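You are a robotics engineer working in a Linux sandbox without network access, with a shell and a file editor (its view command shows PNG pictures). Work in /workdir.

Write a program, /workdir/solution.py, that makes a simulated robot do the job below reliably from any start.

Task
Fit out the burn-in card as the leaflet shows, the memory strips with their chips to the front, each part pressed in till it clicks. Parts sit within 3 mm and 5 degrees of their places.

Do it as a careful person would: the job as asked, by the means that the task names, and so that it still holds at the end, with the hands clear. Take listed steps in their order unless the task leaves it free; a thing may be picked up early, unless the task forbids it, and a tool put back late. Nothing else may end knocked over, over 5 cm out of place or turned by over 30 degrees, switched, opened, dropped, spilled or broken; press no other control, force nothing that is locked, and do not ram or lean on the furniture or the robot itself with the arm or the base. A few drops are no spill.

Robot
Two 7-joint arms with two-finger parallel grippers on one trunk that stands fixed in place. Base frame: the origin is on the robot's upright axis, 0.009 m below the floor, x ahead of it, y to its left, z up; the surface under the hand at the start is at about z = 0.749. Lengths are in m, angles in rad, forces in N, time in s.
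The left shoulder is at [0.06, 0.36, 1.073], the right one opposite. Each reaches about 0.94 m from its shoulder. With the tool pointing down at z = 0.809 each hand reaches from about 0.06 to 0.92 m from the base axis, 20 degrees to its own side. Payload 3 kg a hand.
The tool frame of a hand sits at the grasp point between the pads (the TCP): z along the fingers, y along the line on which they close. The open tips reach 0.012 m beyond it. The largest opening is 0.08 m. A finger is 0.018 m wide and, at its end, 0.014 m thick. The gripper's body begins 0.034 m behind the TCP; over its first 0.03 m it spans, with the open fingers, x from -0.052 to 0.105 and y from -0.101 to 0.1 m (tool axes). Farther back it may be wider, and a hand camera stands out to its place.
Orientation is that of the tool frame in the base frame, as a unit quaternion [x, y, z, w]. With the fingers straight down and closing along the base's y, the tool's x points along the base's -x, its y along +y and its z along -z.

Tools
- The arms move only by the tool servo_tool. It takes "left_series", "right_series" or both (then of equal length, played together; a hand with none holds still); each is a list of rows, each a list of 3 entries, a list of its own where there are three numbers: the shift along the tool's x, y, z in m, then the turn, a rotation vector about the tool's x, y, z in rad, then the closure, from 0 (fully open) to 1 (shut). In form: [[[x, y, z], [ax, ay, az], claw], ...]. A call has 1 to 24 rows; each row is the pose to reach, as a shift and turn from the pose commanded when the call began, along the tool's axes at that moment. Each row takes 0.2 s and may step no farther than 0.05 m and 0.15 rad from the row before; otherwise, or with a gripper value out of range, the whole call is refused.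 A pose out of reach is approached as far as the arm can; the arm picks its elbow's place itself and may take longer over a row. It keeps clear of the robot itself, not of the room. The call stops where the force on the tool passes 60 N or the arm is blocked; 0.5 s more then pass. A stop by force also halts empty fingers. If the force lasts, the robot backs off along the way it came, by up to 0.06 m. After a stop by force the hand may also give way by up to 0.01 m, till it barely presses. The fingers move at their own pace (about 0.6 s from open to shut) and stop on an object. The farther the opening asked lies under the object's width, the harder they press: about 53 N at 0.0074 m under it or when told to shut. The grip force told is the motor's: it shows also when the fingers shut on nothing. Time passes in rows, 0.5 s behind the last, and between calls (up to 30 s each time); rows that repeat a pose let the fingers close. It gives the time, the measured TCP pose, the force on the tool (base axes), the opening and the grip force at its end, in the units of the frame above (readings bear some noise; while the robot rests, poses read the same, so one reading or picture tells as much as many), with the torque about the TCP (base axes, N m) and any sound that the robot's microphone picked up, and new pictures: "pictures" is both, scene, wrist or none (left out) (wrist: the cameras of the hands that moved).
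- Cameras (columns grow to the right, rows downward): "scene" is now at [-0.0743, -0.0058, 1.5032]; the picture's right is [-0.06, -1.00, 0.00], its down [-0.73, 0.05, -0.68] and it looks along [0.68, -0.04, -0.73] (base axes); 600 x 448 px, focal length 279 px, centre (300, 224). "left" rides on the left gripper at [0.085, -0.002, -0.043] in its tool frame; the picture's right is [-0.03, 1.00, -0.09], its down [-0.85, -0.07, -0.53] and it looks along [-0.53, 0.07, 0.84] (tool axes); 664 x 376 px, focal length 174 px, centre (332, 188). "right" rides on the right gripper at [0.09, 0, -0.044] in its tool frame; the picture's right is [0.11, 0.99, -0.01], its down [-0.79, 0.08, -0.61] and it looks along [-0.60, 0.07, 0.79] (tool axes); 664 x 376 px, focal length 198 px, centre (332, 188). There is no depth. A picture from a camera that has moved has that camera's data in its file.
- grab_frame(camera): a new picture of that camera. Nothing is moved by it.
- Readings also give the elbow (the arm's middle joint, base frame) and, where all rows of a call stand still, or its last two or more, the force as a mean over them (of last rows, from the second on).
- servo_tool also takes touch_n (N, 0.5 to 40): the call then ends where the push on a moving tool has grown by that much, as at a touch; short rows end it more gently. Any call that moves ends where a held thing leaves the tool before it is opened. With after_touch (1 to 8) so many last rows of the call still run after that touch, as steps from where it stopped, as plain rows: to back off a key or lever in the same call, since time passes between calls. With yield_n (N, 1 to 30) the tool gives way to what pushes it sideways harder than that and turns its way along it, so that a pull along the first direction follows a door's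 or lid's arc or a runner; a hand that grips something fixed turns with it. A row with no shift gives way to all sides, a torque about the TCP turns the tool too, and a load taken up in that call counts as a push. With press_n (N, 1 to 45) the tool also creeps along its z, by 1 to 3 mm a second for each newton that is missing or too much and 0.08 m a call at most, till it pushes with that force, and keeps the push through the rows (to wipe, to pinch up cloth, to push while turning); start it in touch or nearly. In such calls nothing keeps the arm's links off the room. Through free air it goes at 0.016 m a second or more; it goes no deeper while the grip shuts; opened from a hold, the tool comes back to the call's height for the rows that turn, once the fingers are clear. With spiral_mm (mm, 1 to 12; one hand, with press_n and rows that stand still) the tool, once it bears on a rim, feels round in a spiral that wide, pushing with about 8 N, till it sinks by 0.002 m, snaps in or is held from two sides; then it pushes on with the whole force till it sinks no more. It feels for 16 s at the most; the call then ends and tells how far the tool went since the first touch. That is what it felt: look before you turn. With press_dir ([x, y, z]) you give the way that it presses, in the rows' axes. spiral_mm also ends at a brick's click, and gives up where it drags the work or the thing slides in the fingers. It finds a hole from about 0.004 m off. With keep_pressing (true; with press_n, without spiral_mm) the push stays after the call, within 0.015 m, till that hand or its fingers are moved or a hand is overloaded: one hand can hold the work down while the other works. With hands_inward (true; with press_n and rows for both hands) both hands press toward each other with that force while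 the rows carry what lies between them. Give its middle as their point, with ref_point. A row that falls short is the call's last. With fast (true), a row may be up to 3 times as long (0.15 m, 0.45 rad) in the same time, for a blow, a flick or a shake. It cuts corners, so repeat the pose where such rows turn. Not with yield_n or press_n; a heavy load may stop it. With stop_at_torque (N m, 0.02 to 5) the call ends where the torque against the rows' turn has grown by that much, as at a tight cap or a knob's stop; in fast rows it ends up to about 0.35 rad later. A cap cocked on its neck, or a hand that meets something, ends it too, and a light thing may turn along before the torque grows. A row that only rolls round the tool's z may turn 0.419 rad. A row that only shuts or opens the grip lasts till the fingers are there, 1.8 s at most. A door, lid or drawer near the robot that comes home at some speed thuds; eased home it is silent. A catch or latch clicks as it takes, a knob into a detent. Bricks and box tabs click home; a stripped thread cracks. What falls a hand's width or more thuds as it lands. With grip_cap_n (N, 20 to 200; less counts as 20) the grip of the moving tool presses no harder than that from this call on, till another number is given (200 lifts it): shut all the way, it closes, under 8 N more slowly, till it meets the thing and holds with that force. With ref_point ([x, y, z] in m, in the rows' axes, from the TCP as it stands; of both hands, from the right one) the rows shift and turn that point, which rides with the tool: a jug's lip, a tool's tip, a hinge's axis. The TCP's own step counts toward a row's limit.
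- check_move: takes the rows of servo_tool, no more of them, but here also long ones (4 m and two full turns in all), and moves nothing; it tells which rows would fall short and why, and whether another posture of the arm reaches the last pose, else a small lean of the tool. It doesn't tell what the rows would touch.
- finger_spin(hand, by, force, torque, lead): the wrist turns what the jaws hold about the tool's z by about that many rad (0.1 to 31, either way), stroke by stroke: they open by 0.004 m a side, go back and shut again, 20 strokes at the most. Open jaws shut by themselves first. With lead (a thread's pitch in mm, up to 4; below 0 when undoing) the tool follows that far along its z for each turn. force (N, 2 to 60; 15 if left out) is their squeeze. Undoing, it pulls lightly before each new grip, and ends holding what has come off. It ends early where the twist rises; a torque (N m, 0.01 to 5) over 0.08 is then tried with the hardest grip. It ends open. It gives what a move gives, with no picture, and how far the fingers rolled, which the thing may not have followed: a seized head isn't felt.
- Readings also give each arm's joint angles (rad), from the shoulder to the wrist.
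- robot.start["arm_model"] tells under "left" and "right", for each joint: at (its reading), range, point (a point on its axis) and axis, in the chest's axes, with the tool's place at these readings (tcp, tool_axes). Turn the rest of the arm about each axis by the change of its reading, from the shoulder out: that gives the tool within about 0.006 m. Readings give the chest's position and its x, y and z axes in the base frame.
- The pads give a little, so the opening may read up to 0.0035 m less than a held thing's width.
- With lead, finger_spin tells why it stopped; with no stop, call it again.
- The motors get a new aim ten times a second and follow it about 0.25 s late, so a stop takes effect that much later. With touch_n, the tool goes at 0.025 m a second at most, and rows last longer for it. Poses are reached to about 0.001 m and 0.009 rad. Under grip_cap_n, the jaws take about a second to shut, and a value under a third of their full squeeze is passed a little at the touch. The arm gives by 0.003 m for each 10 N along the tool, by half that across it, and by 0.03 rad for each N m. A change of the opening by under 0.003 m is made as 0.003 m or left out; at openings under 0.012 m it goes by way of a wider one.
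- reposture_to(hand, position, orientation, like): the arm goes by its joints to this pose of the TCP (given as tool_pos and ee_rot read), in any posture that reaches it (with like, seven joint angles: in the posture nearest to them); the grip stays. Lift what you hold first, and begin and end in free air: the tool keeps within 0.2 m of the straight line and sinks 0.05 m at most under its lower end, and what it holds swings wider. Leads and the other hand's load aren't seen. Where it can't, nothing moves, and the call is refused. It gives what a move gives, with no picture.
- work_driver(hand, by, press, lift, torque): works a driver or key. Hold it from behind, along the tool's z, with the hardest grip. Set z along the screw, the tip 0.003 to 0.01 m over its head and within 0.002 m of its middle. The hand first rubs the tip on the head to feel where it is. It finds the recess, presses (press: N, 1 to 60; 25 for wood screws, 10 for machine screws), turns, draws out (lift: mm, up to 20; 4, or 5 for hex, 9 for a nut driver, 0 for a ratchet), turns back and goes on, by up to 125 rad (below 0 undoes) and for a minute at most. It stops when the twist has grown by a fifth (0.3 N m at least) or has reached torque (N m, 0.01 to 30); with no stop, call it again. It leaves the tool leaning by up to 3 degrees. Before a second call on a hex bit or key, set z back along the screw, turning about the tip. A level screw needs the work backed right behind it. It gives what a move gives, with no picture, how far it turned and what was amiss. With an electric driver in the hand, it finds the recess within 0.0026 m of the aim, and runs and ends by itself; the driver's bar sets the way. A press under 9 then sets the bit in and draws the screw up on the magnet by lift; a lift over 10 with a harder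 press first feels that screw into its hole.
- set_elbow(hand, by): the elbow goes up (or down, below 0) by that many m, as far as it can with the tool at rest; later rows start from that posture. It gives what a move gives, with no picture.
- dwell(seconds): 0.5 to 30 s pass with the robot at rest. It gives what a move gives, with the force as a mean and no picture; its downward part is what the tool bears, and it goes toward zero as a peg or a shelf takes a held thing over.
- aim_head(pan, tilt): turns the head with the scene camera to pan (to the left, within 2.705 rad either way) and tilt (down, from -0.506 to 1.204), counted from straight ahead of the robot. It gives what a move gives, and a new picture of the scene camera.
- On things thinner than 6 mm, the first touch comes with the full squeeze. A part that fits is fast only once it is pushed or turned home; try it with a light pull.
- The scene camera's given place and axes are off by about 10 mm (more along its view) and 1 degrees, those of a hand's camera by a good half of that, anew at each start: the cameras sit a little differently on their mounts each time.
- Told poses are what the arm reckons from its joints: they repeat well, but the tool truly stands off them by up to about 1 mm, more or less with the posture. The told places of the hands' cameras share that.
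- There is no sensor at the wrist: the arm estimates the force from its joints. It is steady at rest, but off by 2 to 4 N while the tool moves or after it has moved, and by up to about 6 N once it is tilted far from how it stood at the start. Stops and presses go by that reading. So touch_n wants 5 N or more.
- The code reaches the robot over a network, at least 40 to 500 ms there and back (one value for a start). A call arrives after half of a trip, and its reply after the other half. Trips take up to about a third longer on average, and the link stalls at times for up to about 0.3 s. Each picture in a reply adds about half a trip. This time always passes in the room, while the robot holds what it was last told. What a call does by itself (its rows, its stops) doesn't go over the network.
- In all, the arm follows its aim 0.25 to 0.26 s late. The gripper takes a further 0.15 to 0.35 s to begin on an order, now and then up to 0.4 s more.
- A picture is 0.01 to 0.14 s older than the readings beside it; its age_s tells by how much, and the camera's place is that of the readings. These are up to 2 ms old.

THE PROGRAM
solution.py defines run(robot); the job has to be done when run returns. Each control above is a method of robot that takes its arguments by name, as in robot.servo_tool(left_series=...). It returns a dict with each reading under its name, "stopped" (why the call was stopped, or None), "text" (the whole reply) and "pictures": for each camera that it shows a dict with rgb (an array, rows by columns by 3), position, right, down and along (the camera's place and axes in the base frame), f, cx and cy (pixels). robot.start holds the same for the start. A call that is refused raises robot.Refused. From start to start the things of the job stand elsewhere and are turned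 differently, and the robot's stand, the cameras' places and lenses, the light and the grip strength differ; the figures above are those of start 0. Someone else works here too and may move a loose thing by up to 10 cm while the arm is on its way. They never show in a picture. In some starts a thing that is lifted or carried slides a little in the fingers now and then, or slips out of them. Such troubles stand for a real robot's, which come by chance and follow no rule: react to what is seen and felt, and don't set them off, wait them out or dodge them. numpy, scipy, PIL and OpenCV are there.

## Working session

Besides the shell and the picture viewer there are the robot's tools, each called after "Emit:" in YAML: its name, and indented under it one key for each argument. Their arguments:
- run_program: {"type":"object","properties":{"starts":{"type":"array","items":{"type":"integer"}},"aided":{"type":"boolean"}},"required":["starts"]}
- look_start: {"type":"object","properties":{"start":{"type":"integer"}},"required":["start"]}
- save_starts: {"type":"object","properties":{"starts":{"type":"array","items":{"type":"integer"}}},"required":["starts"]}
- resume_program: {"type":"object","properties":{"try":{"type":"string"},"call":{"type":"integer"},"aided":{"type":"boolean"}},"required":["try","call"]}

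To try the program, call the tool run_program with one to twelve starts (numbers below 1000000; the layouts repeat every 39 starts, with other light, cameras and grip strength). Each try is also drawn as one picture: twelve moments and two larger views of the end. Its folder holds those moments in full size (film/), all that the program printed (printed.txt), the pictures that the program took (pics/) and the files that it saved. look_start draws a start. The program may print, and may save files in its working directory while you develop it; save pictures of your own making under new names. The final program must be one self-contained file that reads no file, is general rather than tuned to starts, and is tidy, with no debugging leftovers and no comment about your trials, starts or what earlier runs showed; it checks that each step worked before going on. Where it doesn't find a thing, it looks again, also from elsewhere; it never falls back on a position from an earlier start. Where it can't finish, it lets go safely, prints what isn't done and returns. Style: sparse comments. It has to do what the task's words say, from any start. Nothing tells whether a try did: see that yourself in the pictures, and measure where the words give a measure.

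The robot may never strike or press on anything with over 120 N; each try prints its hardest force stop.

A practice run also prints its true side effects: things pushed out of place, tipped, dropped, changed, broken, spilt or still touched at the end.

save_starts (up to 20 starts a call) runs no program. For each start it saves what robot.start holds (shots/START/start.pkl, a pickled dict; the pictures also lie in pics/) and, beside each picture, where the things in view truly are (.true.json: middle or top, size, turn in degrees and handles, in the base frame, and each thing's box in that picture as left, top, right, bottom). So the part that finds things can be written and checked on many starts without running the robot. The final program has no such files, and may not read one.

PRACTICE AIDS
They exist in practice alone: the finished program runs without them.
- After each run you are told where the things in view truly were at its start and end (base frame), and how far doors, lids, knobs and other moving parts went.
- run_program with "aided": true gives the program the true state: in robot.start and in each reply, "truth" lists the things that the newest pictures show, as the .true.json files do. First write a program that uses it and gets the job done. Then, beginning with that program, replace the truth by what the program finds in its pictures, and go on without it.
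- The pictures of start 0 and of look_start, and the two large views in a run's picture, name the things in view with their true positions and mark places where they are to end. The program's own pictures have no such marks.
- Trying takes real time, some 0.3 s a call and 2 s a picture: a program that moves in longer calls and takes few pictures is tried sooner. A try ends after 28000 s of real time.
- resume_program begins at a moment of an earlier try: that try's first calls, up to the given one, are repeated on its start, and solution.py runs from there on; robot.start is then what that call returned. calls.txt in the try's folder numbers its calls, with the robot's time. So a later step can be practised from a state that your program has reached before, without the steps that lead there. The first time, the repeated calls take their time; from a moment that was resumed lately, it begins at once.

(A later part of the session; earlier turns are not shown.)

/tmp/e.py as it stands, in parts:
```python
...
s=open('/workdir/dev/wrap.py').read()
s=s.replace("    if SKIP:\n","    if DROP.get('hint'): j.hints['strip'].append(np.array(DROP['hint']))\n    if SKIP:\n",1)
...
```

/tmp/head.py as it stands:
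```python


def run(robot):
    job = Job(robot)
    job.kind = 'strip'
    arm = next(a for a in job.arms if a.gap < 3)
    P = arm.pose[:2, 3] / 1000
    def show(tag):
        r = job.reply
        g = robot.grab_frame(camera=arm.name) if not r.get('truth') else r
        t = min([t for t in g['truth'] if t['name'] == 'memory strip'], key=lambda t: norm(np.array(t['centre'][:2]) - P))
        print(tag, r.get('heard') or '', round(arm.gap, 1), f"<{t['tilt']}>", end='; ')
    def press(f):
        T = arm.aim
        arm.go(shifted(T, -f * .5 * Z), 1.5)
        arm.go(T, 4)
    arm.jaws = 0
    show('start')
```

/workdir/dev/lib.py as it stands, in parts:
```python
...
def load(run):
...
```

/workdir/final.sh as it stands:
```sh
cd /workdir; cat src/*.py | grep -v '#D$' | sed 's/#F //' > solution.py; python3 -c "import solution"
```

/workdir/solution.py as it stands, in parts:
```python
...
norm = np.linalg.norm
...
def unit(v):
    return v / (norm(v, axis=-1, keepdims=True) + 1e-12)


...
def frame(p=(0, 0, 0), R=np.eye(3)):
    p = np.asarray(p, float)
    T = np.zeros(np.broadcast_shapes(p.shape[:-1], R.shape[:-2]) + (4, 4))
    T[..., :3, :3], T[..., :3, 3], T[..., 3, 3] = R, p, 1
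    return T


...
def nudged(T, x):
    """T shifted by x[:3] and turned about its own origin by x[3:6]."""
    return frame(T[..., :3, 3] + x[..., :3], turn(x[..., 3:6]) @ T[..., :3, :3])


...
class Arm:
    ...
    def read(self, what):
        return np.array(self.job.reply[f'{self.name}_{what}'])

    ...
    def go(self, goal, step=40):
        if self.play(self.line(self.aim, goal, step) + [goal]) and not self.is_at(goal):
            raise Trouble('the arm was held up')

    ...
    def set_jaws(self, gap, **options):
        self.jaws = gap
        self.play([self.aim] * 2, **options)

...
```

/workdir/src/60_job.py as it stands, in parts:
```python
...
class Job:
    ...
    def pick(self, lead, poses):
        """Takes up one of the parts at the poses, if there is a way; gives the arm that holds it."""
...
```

```bash
cd /workdir && bash final.sh && cat /tmp/head.py >> solution.py && cat >> solution.py <<'E'
    H = arm.aim
    back = unit(np.array([25., 5.8, 0]))
    def cycle(name, n, f=15, gap=8.5, shift=np.zeros(3), lean=0):
        print('\n', name, end=': ')
        for k in range(n):
            arm.go(H)
            arm.set_jaws(0, grip_cap_n=200)
            if f: press(f)
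            if norm(shift) or lean: arm.go(nudged(H, np.r_[shift, lean * np.cross(Z, back)]))
            show(f'c{arm.read("ft_force") @ back:.1f}')
            arm.set_jaws(gap)
            show('o')
    cycle('wide', 3, gap=13)
    cycle('plain', 2)
    cycle('nopress', 3, f=0)
    cycle('plain', 1)
    cycle('lift', 3, shift=1.3 * Z)
    cycle('plain', 1)
    cycle('back', 3, shift=.7 * back)
    cycle('plain', 1)
    cycle('front', 3, shift=-.7 * back)
    cycle('back2', 2, shift=1.5 * back)
    cycle('plain', 1)
    arm.go(arm.aim @ frame(-40 * Z), 10)
E
```

```text
(no output)
```

Emit:
resume_program:
  try: "043_start50"
  call: 258
  aided: true

```text
start 50: the program ran to its end; ended at 563 s after 121 calls; force stops 0; side effects: none; picture: runs/061_start50/film.png
truly, at the start (base frame, m): memory strip middle [0.692, 0.255, 0.77], turned -166.0 degrees; memory strip middle [0.698, 0.232, 0.77], turned -166.0 degrees; memory strip middle [0.703, 0.209, 0.77], turned -166.0 degrees; memory strip middle [0.725, 0.182, 0.77], turned -167.0 degrees; flash carrier middle [0.779, -0.225, 0.76], turned -166.0 degrees; flash carrier middle [0.571, 0.019, 0.76], turned 144.0 degrees; heat sink middle [0.701, -0.131, 0.766], turned -172.0 degrees; orange relay middle [0.661, -0.235, 0.76], turned 1.0 degrees; blade fuse middle [0.818, -0.277, 0.751], turned 163.0 degrees; blade fuse middle [0.903, -0.145, 0.751], turned -49.0 degrees; bias link middle [0.651, -0.133, 0.761], turned -167.0 degrees; bias link middle [0.53, -0.13, 0.753], turned -69.0 degrees; cube sensor middle [0.564, 0.321, 0.765], turned -76.0 degrees; clamp thumb nut middle [0.618, 0.333, 0.763], turned -76.0 degrees; spacer sleeve middle [0.674, 0.348, 0.788], turned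 -76.0 degrees; round sensor middle [0.552, 0.37, 0.769], turned -76.0 degrees
truly, at the end (base frame, m): memory strip middle [0.692, 0.256, 0.77], turned -166.0 degrees; memory strip middle [0.746, 0.048, 0.78], turned -77.0 degrees; memory strip middle [0.703, 0.21, 0.77], turned -166.0 degrees; memory strip middle [0.771, 0.053, 0.78], turned -77.0 degrees; flash carrier middle [0.779, -0.225, 0.76], turned -166.0 degrees; flash carrier middle [0.571, 0.019, 0.76], turned 144.0 degrees; heat sink middle [0.701, -0.131, 0.766], turned -172.0 degrees; orange relay middle [0.661, -0.235, 0.76], turned 1.0 degrees; blade fuse middle [0.818, -0.277, 0.751], turned 163.0 degrees; bias link middle [0.651, -0.133, 0.761], turned -167.0 degrees; bias link middle [0.53, -0.13, 0.753], turned -69.0 degrees; burn-in card middle [0.708, 0.015, 0.766], turned -77.0 degrees; memory strip holder middle [0.701, 0.22, 0.757], turned -76.0 degrees; plug holder middle [0.758, -0.159, 0.757], turned -75.0 degrees; burn-in card leaflet middle [1.006, -0.018, 0.876], turned -81.0 degrees; spacer sleeve middle [0.674, 0.348, 0.788], turned -76.0 degrees
start  2.0 <1>; 
 wide: c0.3  2.0 <1>; o  12.9 <5>; c-0.5  2.0 <1>; o  12.9 <1>; c0.0  2.2 <2>; o  13.2 <2>; 
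 plain: c-0.1  2.2 <2>; o  8.4 <2>; c-0.1  2.2 <2>; o  8.4 <2>; 
 nopress: c-0.2  2.2 <2>; o  8.4 <2>; c0.0  2.2 <2>; o  8.4 <2>; c-0.0  2.2 <2>; o  8.4 <2>; 
 plain: c-0.3  2.2 <2>; o  8.4 <2>; 
 lift: c0.3  2.2 <2>; o  8.4 <2>; c0.2  2.0 <1>; o  7.8 <4>; c0.2  2.0 <1>; o  7.8 <1>; 
 plain: c-0.2  2.0 <1>; o  7.8 <6>; 
 back: c-3.1  2.0 <1>; o  7.8 <4>; c-1.6  2.0 <0>; o  7.8 <3>; c-3.4  2.0 <1>; o  7.8 <4>; 
 plain: c0.3  2.0 <0>; o  7.8 <1>; 
 front: c3.7  2.0 <1>; o  7.8 <5>; c4.1  2.0 <1>; o  8.1 <1>; c3.6  2.0 <1>; o  8.1 <0>; 
 back2: c-1.7  2.0 <0>; o  8.1 <0>; c-3.3  2.0 <1>; o  7.8 <3>; 
 plain: c-1.5  2.0 <0>; o  8.1 <0>;
```

```bash
cd /workdir && cat > /tmp/lean.py <<'E'
import glob,re,pickle,os,numpy as np
from scipy.spatial.transform import Rotation
rows=[]
for f in sorted(glob.glob('runs/0[2-5]*/log.txt')):
    L=open(f).read().split('\n'); kind=None; q=os.path.dirname(f)+'/q.pkl'
    if not os.path.exists(q): continue
    Q=pickle.load(open(q,'rb')); cal={}; grip=''
    for i,l in enumerate(L):
        m=re.match(r'(\w+) \(.*\) t',l)
        if m: kind=m[1]
        m=re.match(r'cal (\w+) \d+ \[(.*?)\] ([\d.]+)',l)
        if m: cal[m[1]]=(float(m[2].split()[2]),float(m[3]))
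        m=re.search(r'  (pick.*grip|taker.*?) \[(.*?)\]',l)
        if m: grip=m[2]; ft=False
        if 'fingertips' in l: ft=True
        m=re.search(r'  fitted.*tilt (\d+)/',l)
        if m and kind=='strip' and not ft:
            c=[k for k,x in enumerate(Q) if x[1]==i]
            if not c or len(Q[c[0]][3])<22: continue
            x=Q[c[0]-1]; a=int(x[4][17]<x[3][17]); n=('right','left')[a]; s=x[3+a]
            if n not in cal: continue
            cz,sc=cal[n]; z=s[12]*1000-cz-(8.1-6.8+15)*sc
            t=np.degrees(np.arccos(-Rotation.from_quat(s[13:17]).as_matrix()[2,2]))
            rows.append((round(t/10)*10,round(z-10*sc,1),int(m[1]),round(s[17]*1000+s[21]/100-2.4*sc,2),round(float(grip.split()[0])),f.split('/')[1]))
rows.sort()
for t in sorted({r[0] for r in rows}):
    print('tool tilt',t)
    print(' '.join(f"{r[1]}:<{r[2]}>g{r[3]:.1f}x{r[4]}" for r in rows if r[0]==t))
E
python3 /tmp/lean.py; grep -n "pick\|closed\|pop\|cal " runs/051_start36/log.txt | head -14 | cut -c1-150
```

```text
tool tilt 0
-0.5:<2>g0.3x0 0.6:<0>g-0.1x10 0.7:<2>g0.0x0 0.8:<2>g-0.2x0 0.8:<5>g0.0x0 1.0:<0>g-0.1x0 1.1:<0>g-0.1x0 1.2:<1>g-0.1x0 1.5:<0>g-0.1x10 1.8:<2>g-0.2x0 5.5:<1>g0.0x0 6.0:<0>g-0.1x0 6.2:<1>g-0.2x0 6.3:<0>g-0.3x0 6.8:<3>g-0.2x0
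tool tilt 10
-1.7:<1>g0.3x1 -1.6:<2>g0.2x1 -0.5:<2>g0.3x-1 -0.4:<2>g0.3x1 0.1:<1>g0.1x-2 0.7:<1>g0.2x-22 0.9:<1>g0.2x-12 2.4:<1>g0.1x-2 2.9:<1>g-0.1x-2 3.7:<1>g-0.1x-2 4.4:<1>g0.0x-3 5.1:<0>g-0.1x-2 5.9:<1>g-0.1x-13 6.6:<0>g-0.1x-3 7.3:<1>g-0.3x13
tool tilt 20
-0.8:<2>g0.2x-25 0.1:<2>g0.3x-4 1.6:<1>g0.1x3 1.7:<0>g0.3x3 2.3:<2>g0.3x3 3.8:<5>g-0.1x-5
tool tilt 30
3.5:<0>g0.3x5grep: runs/051_start36/log.txt: No such file or directory
```

```bash
cd /workdir && sed -i 's/if not c or len(Q\[c\[0\]\]\[3\])<22: continue/if not c or len(Q[c[0]][3])<17: continue/; s/round(s\[17\]\*1000+s\[21\]\/100-2.4\*sc,2)/gap-2.4*sc+.45/; s/a=int(x\[4\]\[17\]<x\[3\]\[17\])/a=int(x[4][12]<x[3][12])/' /tmp/lean.py && sed -i "s/^        if 'fingertips' in l: ft=True/        if 'fingertips' in l: ft=True\n        if l.startswith('  closed'): gap=float(l.split()[2])/" /tmp/lean.py && python3 /tmp/lean.py; grep -h -B14 "  fitted.*tilt [46]/" runs/024_start9/log.txt runs/023_start8/log.txt | grep "pick\|taker\|closed\|fitted" | cut -c1-170; cat runs/052_start36/printed.txt | head -8 | cut -c1-200
```

```text
  closed 2.4 2.0 25.8 [1.2 1.3 -1.7]
  fitted off [-2. -1.6 -0.7] yaw -1 tilt 6/0
  pick left 2.7 w 2 tilt 0 grip [0. 0. 10.] off [0.4 -0.4 0.] yaw -0 tilt 0/0
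  closed 2.4 1.9 29.2 [0.4 -2. 1.1]
  fitted off [-0.3 0. 0.5] yaw -0 tilt 4/0
== start 779.2 None None [705.3  53.4 790.3] 7.2 0.1 [ 0.1 -1.1  0.6]
time_s: 779.2
left_tool_pos: [0.7053, 0.0534, 0.7903]
left_ee_rot: [0.649, 0.76, 0.0, -0.002]
left_ft_force: [0.1, -1.1, 0.6]
left_mean force: [1.08, -0.87, 0.71]
left_ft_torque: [0.24, -0.16, -0.15]
left_opening: 0.0072/tmp/lean.py:24: RuntimeWarning: invalid value encountered in arccos
  t=np.degrees(np.arccos(-Rotation.from_quat(s[13:17]).as_matrix()[2,2]))
Traceback (most recent call last):
  File "/tmp/lean.py", line 25, in <module>
    rows.append((round(t/10)*10,round(z-10*sc,1),int(m[1]),gap-2.4*sc+.45,round(float(grip.split()[0])),f.split('/')[1]))
                 ~~~~~^^^^^^
ValueError: cannot convert float NaN to integer
```

```bash
cd /workdir && sed -i 's/np.arccos(-Rotation/np.arccos(-.999999*Rotation/' /tmp/lean.py && python3 /tmp/lean.py; cat runs/0[2-5]*/log.txt | grep "pick.* w 2 \|taker.* w 2 " | sed 's/.*\(pick\|taker\).* w 2 \(tilt [0-9]* grip \)\?\(\[[^]]*\]\).*/\1 \2 \3/' | sort | uniq -c | sort -rn | head -20
```

```text
tool tilt 0
-2.8:<1>g0.5x0 -2.7:<1>g0.4x0 -2.5:<2>g0.2x0 -2.4:<2>g0.2x0 -2.3:<1>g0.5x0 -2.0:<1>g0.3x0 -2.0:<2>g0.2x0 -2.0:<2>g0.3x0 -1.8:<1>g0.3x0 -1.8:<1>g0.4x0 -1.7:<2>g0.3x0 -1.5:<2>g0.2x0 -1.2:<1>g0.7x0 -0.9:<1>g0.2x0 -0.7:<0>g0.3x0 -0.6:<2>g0.3x0 -0.5:<1>g0.3x0 -0.5:<2>g0.3x0 -0.2:<1>g0.3x0 -0.2:<1>g0.4x0 -0.2:<2>g0.3x0 -0.2:<2>g0.4x0 -0.2:<3>g0.2x0 -0.1:<1>g0.2x0 -0.1:<2>g0.3x0 0.1:<0>g-0.1x0 0.1:<1>g0.3x0 0.2:<0>g0.3x0 0.2:<2>g0.1x0 0.3:<1>g0.3x0 0.3:<2>g0.3x0 0.4:<1>g0.1x0 0.4:<1>g0.2x0 0.4:<2>g0.3x0 0.4:<4>g-0.1x0 0.5:<0>g0.3x0 0.6:<0>g-0.3x10 0.6:<1>g-0.4x0 0.7:<1>g-0.4x10 0.7:<2>g0.1x0 0.8:<0>g-0.4x0 0.8:<1>g0.0x-10 0.8:<2>g0.1x0 0.8:<5>g0.0x0 0.9:<0>g0.2x0 0.9:<4>g-0.0x0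 1.0:<0>g-0.3x0 1.0:<0>g-0.1x0 1.0:<0>g0.2x0 1.0:<0>g0.2x0 1.1:<0>g-0.3x0 1.2:<0>g0.2x0 1.2:<1>g-0.0x0 1.3:<3>g-0.3x20 1.4:<0>g0.2x0 1.4:<1>g0.1x0 1.5:<0>g-0.3x10 1.5:<1>g-0.3x0 1.6:<4>g-0.2x0 1.7:<3>g0.2x0 1.8:<1>g-0.3x0 1.8:<2>g0.1x0 2.3:<1>g-0.3x0 2.8:<1>g0.3x20 3.0:<1>g-0.1x0 3.1:<1>g0.1x0 3.2:<1>g-0.0x0 3.3:<1>g0.3x0 3.4:<2>g0.1x0 3.5:<1>g-0.0x0 3.6:<1>g-0.1x0 3.8:<2>g-0.1x0 4.3:<0>g0.2x0 5.3:<1>g0.0x0 5.5:<1>g-0.3x0 5.5:<1>g0.0x0 5.5:<2>g0.0x-20 5.7:<0>g0.0x0 5.8:<2>g0.1x0 6.0:<0>g-0.3x0 6.2:<1>g0.1x0 6.2:<2>g-0.3x0 6.2:<6>g0.1x-20 6.3:<0>g-0.5x0 6.5:<1>g-0.4x0 6.5:<1>g-0.2x0 6.5:<1>g0.2x0 6.8:<0>g-0.6x0 6.8:<3>g0.1x0 7.2:<1>g0.2x0 7.9:<1>g-0.4x0 8.3:<1>g-0.4x0 8.3:<2>g-0.1x32 8.4:<2>g-0.4x0 8.9:<1>g-0.6x0 9.0:<1>g-0.3x0 9.3:<1>g0.3x0 11.3:<0>g-0.4x0 11.5:<0>g-0.8x0
tool tilt 10
-1.9:<2>g0.1x1 -1.7:<1>g0.3x1 -1.6:<2>g0.4x1 -1.3:<1>g0.2x1 -1.2:<1>g0.1x1 -1.2:<1>g0.5x1 -1.0:<1>g0.2x2 -1.0:<2>g0.1x2 -0.9:<1>g0.5x-2 -0.9:<2>g0.2x2 -0.8:<1>g0.5x2 -0.7:<1>g0.4x-2 -0.7:<1>g0.5x12 -0.7:<2>g0.1x1 -0.5:<1>g0.2x1 -0.5:<1>g0.6x-1 -0.5:<2>g0.1x-1 -0.4:<2>g0.1x1 -0.4:<2>g0.3x1 -0.3:<0>g0.4x2 -0.3:<2>g0.2x2 -0.2:<1>g0.4x1 -0.2:<2>g0.1x-2 -0.1:<1>g0.3x12 -0.1:<2>g0.1x-2 0.0:<1>g0.4x-2 0.1:<1>g0.2x-2 0.2:<1>g0.1x-2 0.3:<1>g0.7x-1 0.3:<2>g0.2x-2 0.5:<2>g0.0x2 0.5:<2>g0.1x2 0.6:<2>g0.1x12 0.7:<1>g0.3x-22 0.8:<2>g0.3x12 0.9:<1>g0.3x-12 1.0:<0>g0.1x-2 1.0:<1>g0.2x-2 1.0:<1>g0.3x-12 1.1:<1>g0.3x2 1.1:<1>g0.5x-2 1.2:<0>g-0.1x2 1.2:<1>g-0.0x-2 1.4:<2>g0.2x-2 1.5:<2>g0.1x22 1.6:<2>g0.3x-12 1.8:<0>g0.2x-2 1.8:<1>g0.3x-2 2.0:<1>g0.1x12 2.0:<1>g0.2x2 2.1:<1>g0.2x-2 2.1:<1>g0.2x2 2.3:<0>g-0.1x2 2.3:<4>g0.3x-2 2.4:<1>g0.2x-2 2.5:<3>g0.3x2 2.9:<1>g-0.3x-2 3.0:<1>g0.1x2 3.4:<1>g0.2x-2 3.6:<1>g0.0x-8 3.7:<1>g-0.0x-2 3.8:<1>g0.1x2 3.9:<1>g0.1x-2 4.1:<1>g-0.3x35 4.4:<1>g-0.3x-2 4.4:<1>g0.1x-3 4.5:<1>g0.1x3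 4.6:<1>g-0.3x-3 4.8:<1>g0.1x3 5.1:<0>g-0.3x-2 5.3:<1>g0.2x2 5.9:<1>g-0.3x-13 6.5:<2>g0.3x3 6.6:<0>g-0.3x-3 6.7:<1>g0.3x3 7.2:<1>g-0.2x-13 7.3:<1>g-0.2x13 7.9:<1>g-0.4x13 8.6:<1>g-0.6x3 9.2:<1>g-0.6x-3 10.7:<3>g-0.3x-7
tool tilt 20
-1.3:<1>g0.3x3 -1.1:<1>g0.7x-3 -0.8:<2>g0.2x-25 -0.7:<1>g0.3x3 -0.1:<1>g0.3x-4 0.1:<1>g0.5x-3 0.1:<2>g0.3x-4 0.5:<1>g0.2x3 0.5:<1>g0.3x3 0.5:<1>g0.5x-3 0.6:<1>g0.1x-3 0.7:<1>g0.3x3 1.6:<1>g0.2x3 1.7:<0>g0.1x3 1.7:<1>g0.4x-3 2.1:<1>g0.1x-3 2.2:<2>g0.3x3 2.3:<2>g0.1x3 2.8:<1>g0.2x-3 2.8:<2>g0.1x-4 3.8:<5>g-0.2x-5 4.1:<1>g-0.4x5 5.3:<1>g-0.4x16 5.8:<1>g-0.2x16 6.1:<1>g-0.2x-5 8.4:<2>g0.3x6 8.6:<1>g-0.4x-6 8.6:<1>g-0.4x6 8.8:<2>g-0.3x-6 8.8:<2>g0.1x6 9.0:<2>g0.1x-6 10.3:<0>g-0.4x-6
tool tilt 30
-0.6:<1>g0.9x-5 0.3:<1>g0.6x16 1.0:<1>g0.2x5 1.2:<2>g0.2x6 2.0:<2>g0.2x6 3.5:<0>g0.1x5 6.8:<1>g-0.4x10
     59 pick tilt 0 grip  [0. 0. 10.]
     27 taker  [3.42 0. 9.4]
     21 pick tilt 0 grip  [0. 0. 8.]
     20 taker  [-3.42 0. 9.4]
     17 pick tilt 10 grip  [1.74 0. 9.85]
     14 pick tilt 10 grip  [-1.94 0. 11.03]
     13 pick tilt 0 grip  [0. 0. 14.5]
     12 pick tilt 0 grip  [0. 0. 16.]
     11 pick tilt 10 grip  [-1.74 0. 9.85]
     10 pick tilt 0 grip  [0. 0. 12.8]
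      9 pick tilt 10 grip  [1.94 0. 11.03]
      9 pick tilt 10 grip  [1.39 0. 7.88]
      8 taker  [1.39 0. 7.88]
      8 pick tilt 0 grip  [0. 0. 13.7]
      7 pick tilt 10 grip  [-3.3 0. 18.71]
      6 pick tilt 10 grip  [2.52 0. 14.28]
      6 pick tilt 10 grip  [-2.22 0. 12.61]
      6 pick tilt 0 grip  [0. 0. 19.]
      5 pick tilt 10 grip  [-2.38 0. 13.49]
      4 pick tilt 20 grip  [6.5 0. 17.85]
```

```bash
cd /workdir && cat > /tmp/lean2.py <<'E'
import glob,re,sys
for f in sorted(glob.glob('runs/0[2-5]*/log.txt')):
    L=open(f).read().split('\n'); kind=None; h=[]
    for i,l in enumerate(L):
        m=re.match(r'(\w+) \(.*\) t',l)
        if m: kind=m[1]; h=[]
        t=re.search(r'tilt (\d+/\d+)',l)
        if l.startswith('  pick'): h.append('P '+re.sub(r' off.*','',l[l.index(' w ')+1:])+' '+(t[1] if t else ''))
        if l.startswith('  taker'): h.append('T '+l[l.index(' w ')+1:])
        if l.startswith(('  offer ','  insp','  held')) and t: h.append('o '+t[1])
        if l.startswith('  touch') and t: h.append('t'+t[1])
        if l.startswith('  fingertips'): h.append('FT')
        m=re.search(r'  fitted.*tilt (\d+)/',l)
        if m and kind==sys.argv[1] and int(m[1])>=int(sys.argv[2]): print(f.split('/')[1],f'<{m[1]}>',' '.join(h))
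E
python3 /tmp/lean2.py link 0 | sort -k2 | cut -c1-190; for k in relay fuse flash sink; do echo $k; python3 /tmp/lean2.py $k 0 | cut -d' ' -f2 | sort | uniq -c | tr '\n' ' '; done
```

```text
029_start19 <0> P w 27 tilt 0 grip [0. -8. -10.] 90/90 o 40/40 T w 27 [0. 1.94 11.03] [0. -0.17 -0.98] t1/0 t1/0 t1/0 t0/0 t1/0 t0/0
022_start3 <0> P w 27 tilt 0 grip [0. 8. -8.] 90/90 o 45/45 T w 8 [0. 0. 12.8] [0. 0. -1.] t0/0 t0/0
043_start30 <0> P w 27 tilt 10 grip [0. 9.29 -11.79] 90/90 o 66/65 T w 27 [0. 4. 12.8] [0. 0. -1.] t0/0
023_start7 <0> P w 28 tilt 0 grip [0. -8. -10.] 90/90 o 45/42 T w 28 [0. 2.22 12.61] [0. -0.17 -0.98] t2/0
023_start7 <0> P w 28 tilt 10 grip [0. -9.85 -1.74] 90/90 o 52/53 T w 9 [0. 0. 8.] [0. 0. -1.] t0/0
031_start52 <0> P w 29 tilt 0 grip [0. -8. -10.] 90/90 o 40/40 T w 29 [0. 2.22 12.61] [0. -0.17 -0.98] t0/0 t1/0 t0/0 t0/0
031_start39 <0> P w 29 tilt 0 grip [0. -8. -10.] 90/90 o 40/40 T w 29 [0. 2.22 12.61] [0. -0.17 -0.98] t1/0
031_start53 <0> P w 29 tilt 0 grip [0. -8. -8.] 90/90 o 45/45 T w 9 [0. 0. 12.8] [0. 0. -1.] t0/0
043_start53 <0> P w 29 tilt 0 grip [0. -8. -8.] 90/90 o 45/45 T w 9 [0. 0. 12.8] [0. 0. -1.] t1/0
024_start14 <0> P w 29 tilt 0 grip [0. 14.5 -0.] 90/90 o 33/34 T w 29 [0. -8. 5.5] [0. 0. -1.] t4/0
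020_start0 <0> P w 29 tilt 0 grip [0. 8. -8.] 90/90 T w 9 [0. 0. 12.8] [0. 0. -1.] o 47/52 T w 9 [0. 0. 10.] [0. 0. -1.] t1/0
024_start14 <0> P w 29 tilt 0 grip [0. 8. -8.] 90/90 o 47/51 T w 9 [0. 0. 8.] [0. 0. -1.] t1/0
043_start50 <0> P w 29 tilt 10 grip [0. -9.15 -5.68] 90/90 o 50/50 T w 9 [0. 0. 5.5] [0. 0. -1.] t0/0
024_start9 <0> P w 29 tilt 10 grip [0. -9.61 -8.46] 90/90 o 35/30 T w 29 [0. 4.38 12.03] [0. -0.34 -0.94] t5/1
031_start51 <0> P w 29 tilt 10 grip [0. -9.61 -8.46] 90/90 o 52/52 T w 29 [0. 1.94 11.03] [0. -0.17 -0.98] t0/0
031_start51 <0> P w 29 tilt 10 grip [0. -9.85 -1.74] 90/90 o 52/51 T w 9 [0. 0. 10.] [0. 0. -1.] t1/0
043_start53 <0> P w 29 tilt 10 grip [0. 11.58 -8.11] 90/90 o 35/35 T w 29 [0. -2.22 12.61] [0. 0.17 -0.98] t0/0
023_start11 <0> P w 29 tilt 10 grip [0. 7.88 -1.39] 90/90 o 52/54 T w 9 [0. 0. 10.] [0. 0. -1.] t1/0
030_start44 <0> P w 29 tilt 10 grip [0. 8.11 -11.58] 90/90 o 50/50 T w 29 [0. 0. 11.2] [0. 0. -1.] t1/0
031_start52 <0> P w 29 tilt 10 grip [0. 8.11 -11.58] 90/90 o 52/52 T w 29 [0. 0. 12.8] [0. 0. -1.] t0/0
022_start5 <0> P w 29 tilt 10 grip [0. 9.15 -5.68] 90/90 o 51/51 T w 9 [0. 0. 8.] [0. 0. -1.] t0/0
023_start10 <0> P w 29 tilt 10 grip [0. 9.15 -5.68] 90/90 o 52/51 T w 9 [0. 0. 8.] [0. 0. -1.] t0/0
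030_start44 <0> P w 29 tilt 10 grip [0. 9.15 -5.68] 90/90 o 52/52 T w 9 [0. 0. 5.5] [0. 0. -1.] t0/0 t0/0
031_start39 <0> P w 29 tilt 10 grip [0. 9.15 -5.68] 90/90 o 52/52 T w 9 [0. 0. 8.] [0. 0. -1.] t0/0 t0/0 t0/0 t0/0 t0/0
024_start12 <0> P w 29 tilt 10 grip [0. 9.85 -1.74] 90/90 o 50/53 T w 9 [0. 0. 8.] [0. 0. -1.] t1/0
030_start49 <0> P w 29 tilt 10 grip [0. 9.85 -1.74] 90/90 o 52/52 T w 9 [0. 0. 10.] [0. 0. -1.] t0/1 t1/1
023_start11 <0> P w 29 tilt 15 grip [0. -9.4 -3.42] 124/125 o 59/58 T w 9 [0. 0. 5.5] [0. 0. -1.] t1/0
043_start50 <0> P w 29 tilt 18 grip [0. -10.52 -3.83] 126/128 o 54/55 T w 9 [0. 0. 8.] [0. 0. -1.] t0/0
024_start9 <0> P w 29 tilt 18 grip [0. -13.59 -6.46] 82/83 o 45/41 T w 29 [0. 8.83 4.03] [0. -0.17 -0.98] t4/0
030_start49 <0> P w 29 tilt 18 grip [0. 12.61 -2.22] 90/89 o 52/52 T w 9 [0. 0. 8.] [0. 0. -1.] t0/0
020_start0 <0> P w 29 tilt 20 grip [0. -12.82 5.98] 90/90 T w 9 [0. 0. 10.] [0. 0. -1.] o 55/62 T w 9 [0. 0. 5.5] [0. 0. -1.] t0/0
024_start12 <0> P w 29 tilt 20 grip [0. -9.4 -3.42] 90/90 o 55/53 T w 9 [0. 0. 5.5] [0. 0. -1.] t0/0
023_start9 <0> P w 29 tilt 9 grip [0. -11.2 -12.] 82/84 o 44/49 T w 29 [0. 0. 8.] [0. 0. -1.] t5/0
031_start53 <0> P w 9 tilt 10 grip [-18.71 0. -3.3] 90/90 o 57/57 T w 9 [2.98 0. 6.11] [0.17 0. -0.98] t0/0
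020_start3 <1> P w 27 tilt 0 grip [0. -8. -8.] 90/90 T w 8 [0. 0. 13.7] [0. 0. -1.] o 45/46 T w 8 [0. 0. 13.7] [0. 0. -1.] t1/0
022_start2 <1> P w 27 tilt 10 grip [0. -9.29 -11.79] 90/90 o 36/36 T w 27 [0. 4. 11.2] [0. 0. -1.] t1/0
043_start69 <1> P w 27 tilt 20 grip [0. 10.77 0.34] 90/90 o 56/56 T w 8 [0. 0. 8.] [0. 0. -1.] t1/0 t1/0 t1/0 t1/0 t1/0 t1/0
030_start18 <1> P w 28 tilt 10 grip [0. 11.58 -8.11] 90/90 o 35/35 T w 28 [0. 1.99 11.72] [0. 0.17 -0.98] t1/0
029_start17 <1> P w 28 tilt 10 grip [0. 9.15 -5.68] 90/90 o 52/51 T w 9 [0. 0. 5.5] [0. 0. -1.] t1/0
029_start16 <1> P w 28 tilt 10 grip [0. 9.61 -8.46] 90/90 o 52/51 T w 28 [0. -1.74 9.85] [0. 0.17 -0.98] t1/0
029_start17 <1> P w 28 tilt 10 grip [0. 9.85 -1.74] 90/90 o 52/51 T w 9 [0. 0. 10.] [0. 0. -1.] t1/0
023_start6 <1> P w 29 tilt 0 grip [0. -8. -10.] 90/90 o 40/39 T w 29 [0. 2.22 12.61] [0. -0.17 -0.98] t1/0
024_start13 <1> P w 29 tilt 0 grip [0. 8. -10.] 90/90 o 40/41 T w 29 [0. -1.94 11.03] [0. 0.17 -0.98] t1/0
024_start13 <1> P w 29 tilt 0 grip [0. 8. -8.] 90/90 o 45/50 T w 9 [0. 0. 10.] [0. 0. -1.] t1/0
030_start40 <1> P w 29 tilt 10 grip [0. 9.85 -1.74] 90/90 o 50/49 T w 9 [0. 0. 11.2] [0. 0. -1.] t1/0
023_start10 <1> P w 29 tilt 15 grip [0. -12.61 -2.22] 90/91 o 51/52 T w 9 [0. 0. 10.] [0. 0. -1.] t1/0
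021_start1 <1> P w 29 tilt 20 grip [0. 9.4 -3.42] 90/90 T w 9 [0. 0. 5.5] [0. 0. -1.] o 56/56 T w 9 [0. 0. 5.5] [0. 0. -1.] t1/0 t1/0
030_start40 <1> P w 29 tilt 20 grip [0. 9.4 -3.42] 90/90 o 56/56 T w 9 [0. 0. 5.5] [0. 0. -1.] t1/0
021_start3 <2> P w 27 tilt 0 grip [0. -8. -8.] 90/90 T w 8 [0. 0. 13.7] [0. 0. -1.] o 45/44 T w 8 [0. 0. 16.] [0. 0. -1.] t1/0 t1/0 t1/0
030_start18 <2> P w 28 tilt 10 grip [0. 9.15 -5.68] 90/90 o 50/49 T w 9 [0. 0. 10.] [0. 0. -1.] t2/0
029_start16 <2> P w 28 tilt 20 grip [0. 10.52 -3.83] 90/90 o 55/55 T w 9 [0. 0. 5.5] [0. 0. -1.] t2/0
029_start15 <2> P w 29 tilt 0 grip [0. 10. -8.] 90/90 o 45/45 T w 9 [0. 0. 10.] [0. 0. -1.] t2/0 t2/0
022_start4 <2> P w 29 tilt 10 grip [0. -9.85 -1.74] 90/90 o 50/52 T w 9 [0. 0. 10.] [0. 0. -1.] t1/0
022_start3 <3> P w 27 tilt 10 grip [0. -14.28 2.52] 90/90 o 24/27 T w 27 [0. 8.83 4.03] [0. -0.17 -0.98] t3/0
043_start30 <3> P w 27 tilt 10 grip [0. 14.28 -2.52] 94/90 o 59/56 T w 27 [0. -6.92 6.81] [0. -0.17 -0.98] t3/0 t3/0 t3/0 t3/0 t3/0
029_start19 <3> P w 27 tilt 10 grip [0. 9.61 -8.46] 90/90 o 35/35 T w 27 [0. -1.94 11.03] [0. 0.17 -0.98] t2/0 t2/0 t2/0 t2/0 t2/0 t2/0
022_start5 <3> P w 29 tilt 0 grip [0. -10. -10.] 90/90 o 45/41 T w 29 [0. -1.72 13.3] [0. -0.17 -0.98] t3/1
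022_start4 <3> P w 29 tilt 0 grip [0. 8. -8.] 90/90 o 47/51 T w 9 [0. 0. 10.] [0. 0. -1.] t1/0
029_start15 <3> P w 29 tilt 20 grip [0. -10.94 -6.66] 90/90 o 34/41 T w 29 [0. 2.22 12.61] [0. -0.17 -0.98] t10/0 t10/0 FT
020_start3 <4> P w 27 tilt 10 grip [0. 12.77 -7.9] 90/90 T w 27 [0. -2.22 12.61] [0. 0.17 -0.98] o 35/31 T w 27 [0. -4.38 12.03] [0. 0.34 -0.94] t4/1
043_start69 <4> P w 27 tilt 10 grip [0. 14.28 -2.52] 94/90 o 59/56 T w 27 [0. -6.92 6.81] [0. -0.17 -0.98] t4/0 t4/1 t4/0 t4/0 t4/1 t4/0
022_start2 <4> P w 27 tilt 10 grip [0. 8.11 -11.58] 90/90 o 52/56 T w 27 [0. -1.99 11.72] [0. -0.17 -0.98] t4/0
023_start6 <4> P w 29 tilt 10 grip [0. -9.61 -8.46] 90/90 o 52/47 T w 29 [0. 3.83 10.52] [0. -0.34 -0.94] t5/0
021_start1 <4> P w 29 tilt 10 grip [0. 9.61 -8.46] 90/90 T w 29 [0. -1.94 11.03] [0. 0.17 -0.98] o 52/48 T w 29 [0. -3.83 10.52] [0. 0.34 -0.94] t5/0 t4/0
021_start3 <6> P w 27 tilt 10 grip [0. 12.77 -7.9] 90/90 T w 27 [0. 1.42 14.97] [0. 0.17 -0.98] o 38/33 T w 27 [0. -0.93 14.24] [0. 0.34 -0.94] t5/0
relay
     36 <0> fuse
     67 <0> flash
     65 <0> sink
     30 <0> 
```

```bash
cd /workdir && grep -n "def locate_held" -A32 src/40_parts.py && grep -n "def fit_edges" -A62 src/*.py | cut -d- -f3- && cat dev/held.py && ls runs/*/kept.pkl | tr '\n' ' '; sed -n 505,515p src/60_job.py
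```

```text
367:def locate_held(shots, shape, poses, mismatch, play):
368-    """A part's pose in the tool frame, from the other hand's shots, which share a shift of about the mismatch.
369-
370-    It may have slid from one of the poses, and turned between the pads by up to the play."""
371-    def residuals(x):
372-        for shot in shots:
373-            shot.correct(shot.camera.error + np.r_[x[6:], 0, 0, 0])
374-        return misses(shots, matches, nudged(T, x))
375-
376-    slides = itertools.product(range(-6, 7, 3), [0], range(-6, 13, 3), [0], range(-play, play + 1, 8), [0])
377-    slides, spread = nudged(np.eye(4), np.array(list(slides))), [2, 1, 2, 1, .3 + play / 10, 1]
378-    evidence = Evidence(shots, shape, poses[0][:3, 3])
379-    found = search_poses(evidence, np.vstack([slides @ T for T in poses]), 1.5, free=[1, .2, 1, 0, play / 48, 0])
380-    T, _ = best_fit(shots, evidence, [*poses, *found], spread)
381-    x = np.zeros(9)
382-    for reach in (4, 3, 2, 1.5, 1.2):
383-        matches = [match_edges(shot, shape, nudged(T, x), reach) for shot in shots]
384-        x, _ = solve(residuals, x, 0, spread + [mismatch] * 3, reach / 4)
385-        errors = residuals(x)
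386-    return nudged(T, x), agreement(errors * .7, matches)
src/30_camera.py:105:def fit_edges(shots, shape, start, spread, axes=np.eye(3), reaches=(2, 1.5, 1.2, 1.2)):
    """Refines a pose within spread (along axes); also gives the share of the edges that agree."""
    basis, x, T = np.kron(np.eye(2), axes), np.zeros(6), start
    for reach in reaches:
        matches = [match_edges(shot, shape, T, reach) for shot in shots]
        x, _ = solve(lambda v: misses(shots, matches, nudged(start, basis @ v)), x, 0, spread, reach / 4, 2)
        T = nudged(start, basis @ x)
    return T, agreement(misses(shots, matches, T), matches)
import pickle,glob,sys,numpy as np
for r in sys.argv[1:]:
    Q=pickle.load(open(r+'/q.pkl','rb')); L=open(r+'/log.txt').read().split('\n')
    t=np.array([q[2] for q in Q]); n=np.array([q[1] for q in Q])
    at=lambda i: t[max(np.searchsorted(n,i,'right')-1,0)]
    out=[];t0=None;tot=0
    for i,l in enumerate(L):
        if l.startswith('  closed') and t0 is None: t0=at(i); ev=''
        elif t0 is not None:
            for k,c in (('  seat cost','s'),('  meeting','m'),('  offer ','o'),('  closed','c'),('  track','t'),('  touch','x'),('  held','h')):
                if l.startswith(k): ev+=f'{c}{at(i)-t0:.0f}'
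            if l.startswith(('  pressed True','  lost','TROUBLE')):
                out.append(ev+('P' if 'pressed' in l else 'L' if 'lost' in l else 'T')+f'{at(i)-t0:.0f}'); tot+=at(i)-t0; t0=None
    print(r,round(tot),' '.join(out))
runs/014_start0/kept.pkl runs/015_start0/kept.pkl runs/016_start0/kept.pkl runs/017_start0/kept.pkl runs/018_start0/kept.pkl runs/018_start1/kept.pkl runs/018_start2/kept.pkl runs/018_start3/kept.pkl runs/019_start3/kept.pkl runs/020_start0/kept.pkl runs/020_start3/kept.pkl runs/021_start1/kept.pkl runs/021_start3/kept.pkl runs/022_start2/kept.pkl runs/022_start3/kept.pkl runs/022_start4/kept.pkl runs/022_start5/kept.pkl runs/023_start10/kept.pkl runs/023_start11/kept.pkl runs/023_start6/kept.pkl runs/023_start7/kept.pkl runs/023_start8/kept.pkl runs/023_start9/kept.pkl runs/024_start12/kept.pkl runs/024_start13/kept.pkl runs/024_start14/kept.pkl runs/024_start9/kept.pkl runs/025_start15/kept.pkl runs/025_start16/kept.pkl runs/025_start17/kept.pkl runs/025_start18/kept.pkl runs/026_start39/kept.pkl runs/026_start40/kept.pkl runs/026_start44/kept.pkl runs/026_start46/kept.pkl runs/026_start49/kept.pkl runs/026_start51/kept.pkl runs/026_start52/kept.pkl runs/027_start16/kept.pkl runs/027_start17/kept.pkl runs/027_start46/kept.pkl runs/028_start19/kept.pkl runs/028_start42/kept.pkl runs/028_start55/kept.pkl runs/028_start56/kept.pkl runs/029_start15/kept.pkl runs/029_start16/kept.pkl runs/029_start17/kept.pkl runs/029_start19/kept.pkl runs/030_start18/kept.pkl runs/030_start40/kept.pkl runs/030_start44/kept.pkl runs/030_start49/kept.pkl runs/031_start39/kept.pkl runs/031_start51/kept.pkl runs/031_start52/kept.pkl runs/031_start53/kept.pkl runs/032_start41/kept.pkl runs/032_start47/kept.pkl runs/032_start53/kept.pkl runs/032_start94/kept.pkl runs/033_start133/kept.pkl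 runs/033_start80/kept.pkl runs/033_start86/kept.pkl runs/033_start92/kept.pkl runs/034_start20/kept.pkl runs/034_start21/kept.pkl runs/034_start22/kept.pkl runs/034_start23/kept.pkl runs/035_start24/kept.pkl runs/035_start25/kept.pkl runs/035_start26/kept.pkl runs/035_start27/kept.pkl runs/037_start56/kept.pkl runs/037_start63/kept.pkl runs/040_start30/kept.pkl runs/041_start30/kept.pkl runs/042_start30/kept.pkl runs/043_start30/kept.pkl runs/043_start50/kept.pkl runs/043_start53/kept.pkl runs/043_start69/kept.pkl runs/044_start42/kept.pkl runs/044_start44/kept.pkl runs/044_start59/kept.pkl runs/044_start66/kept.pkl runs/046_start32/kept.pkl runs/047_start71/kept.pkl runs/049_start32/kept.pkl runs/050_start32/kept.pkl runs/058_start126/kept.pkl                 viewer.play(viewer.route(outside) + viewer.line(outside, view) + [view])
            shots.append(viewer.shoot_other())
        viewer.go(outside)
        keep('held', shots, self.kind, inv(arm.grip))  #D
        T, share = locate_held(shots, self.shape, inv(arm.grip) @ BOTH_WAYS[:2 if self.kind == 'strip' else 1], .5, 48)
        log('  held', arm.name, difference(T, inv(arm.grip)).round(1), round(share, 2), off(self, arm.pose @ T))  #D
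        if share < .4:
            raise Trouble("it can't be made out in the fingers")
        arm.grip = inv(T)

    def hand_over(self, giver):
```

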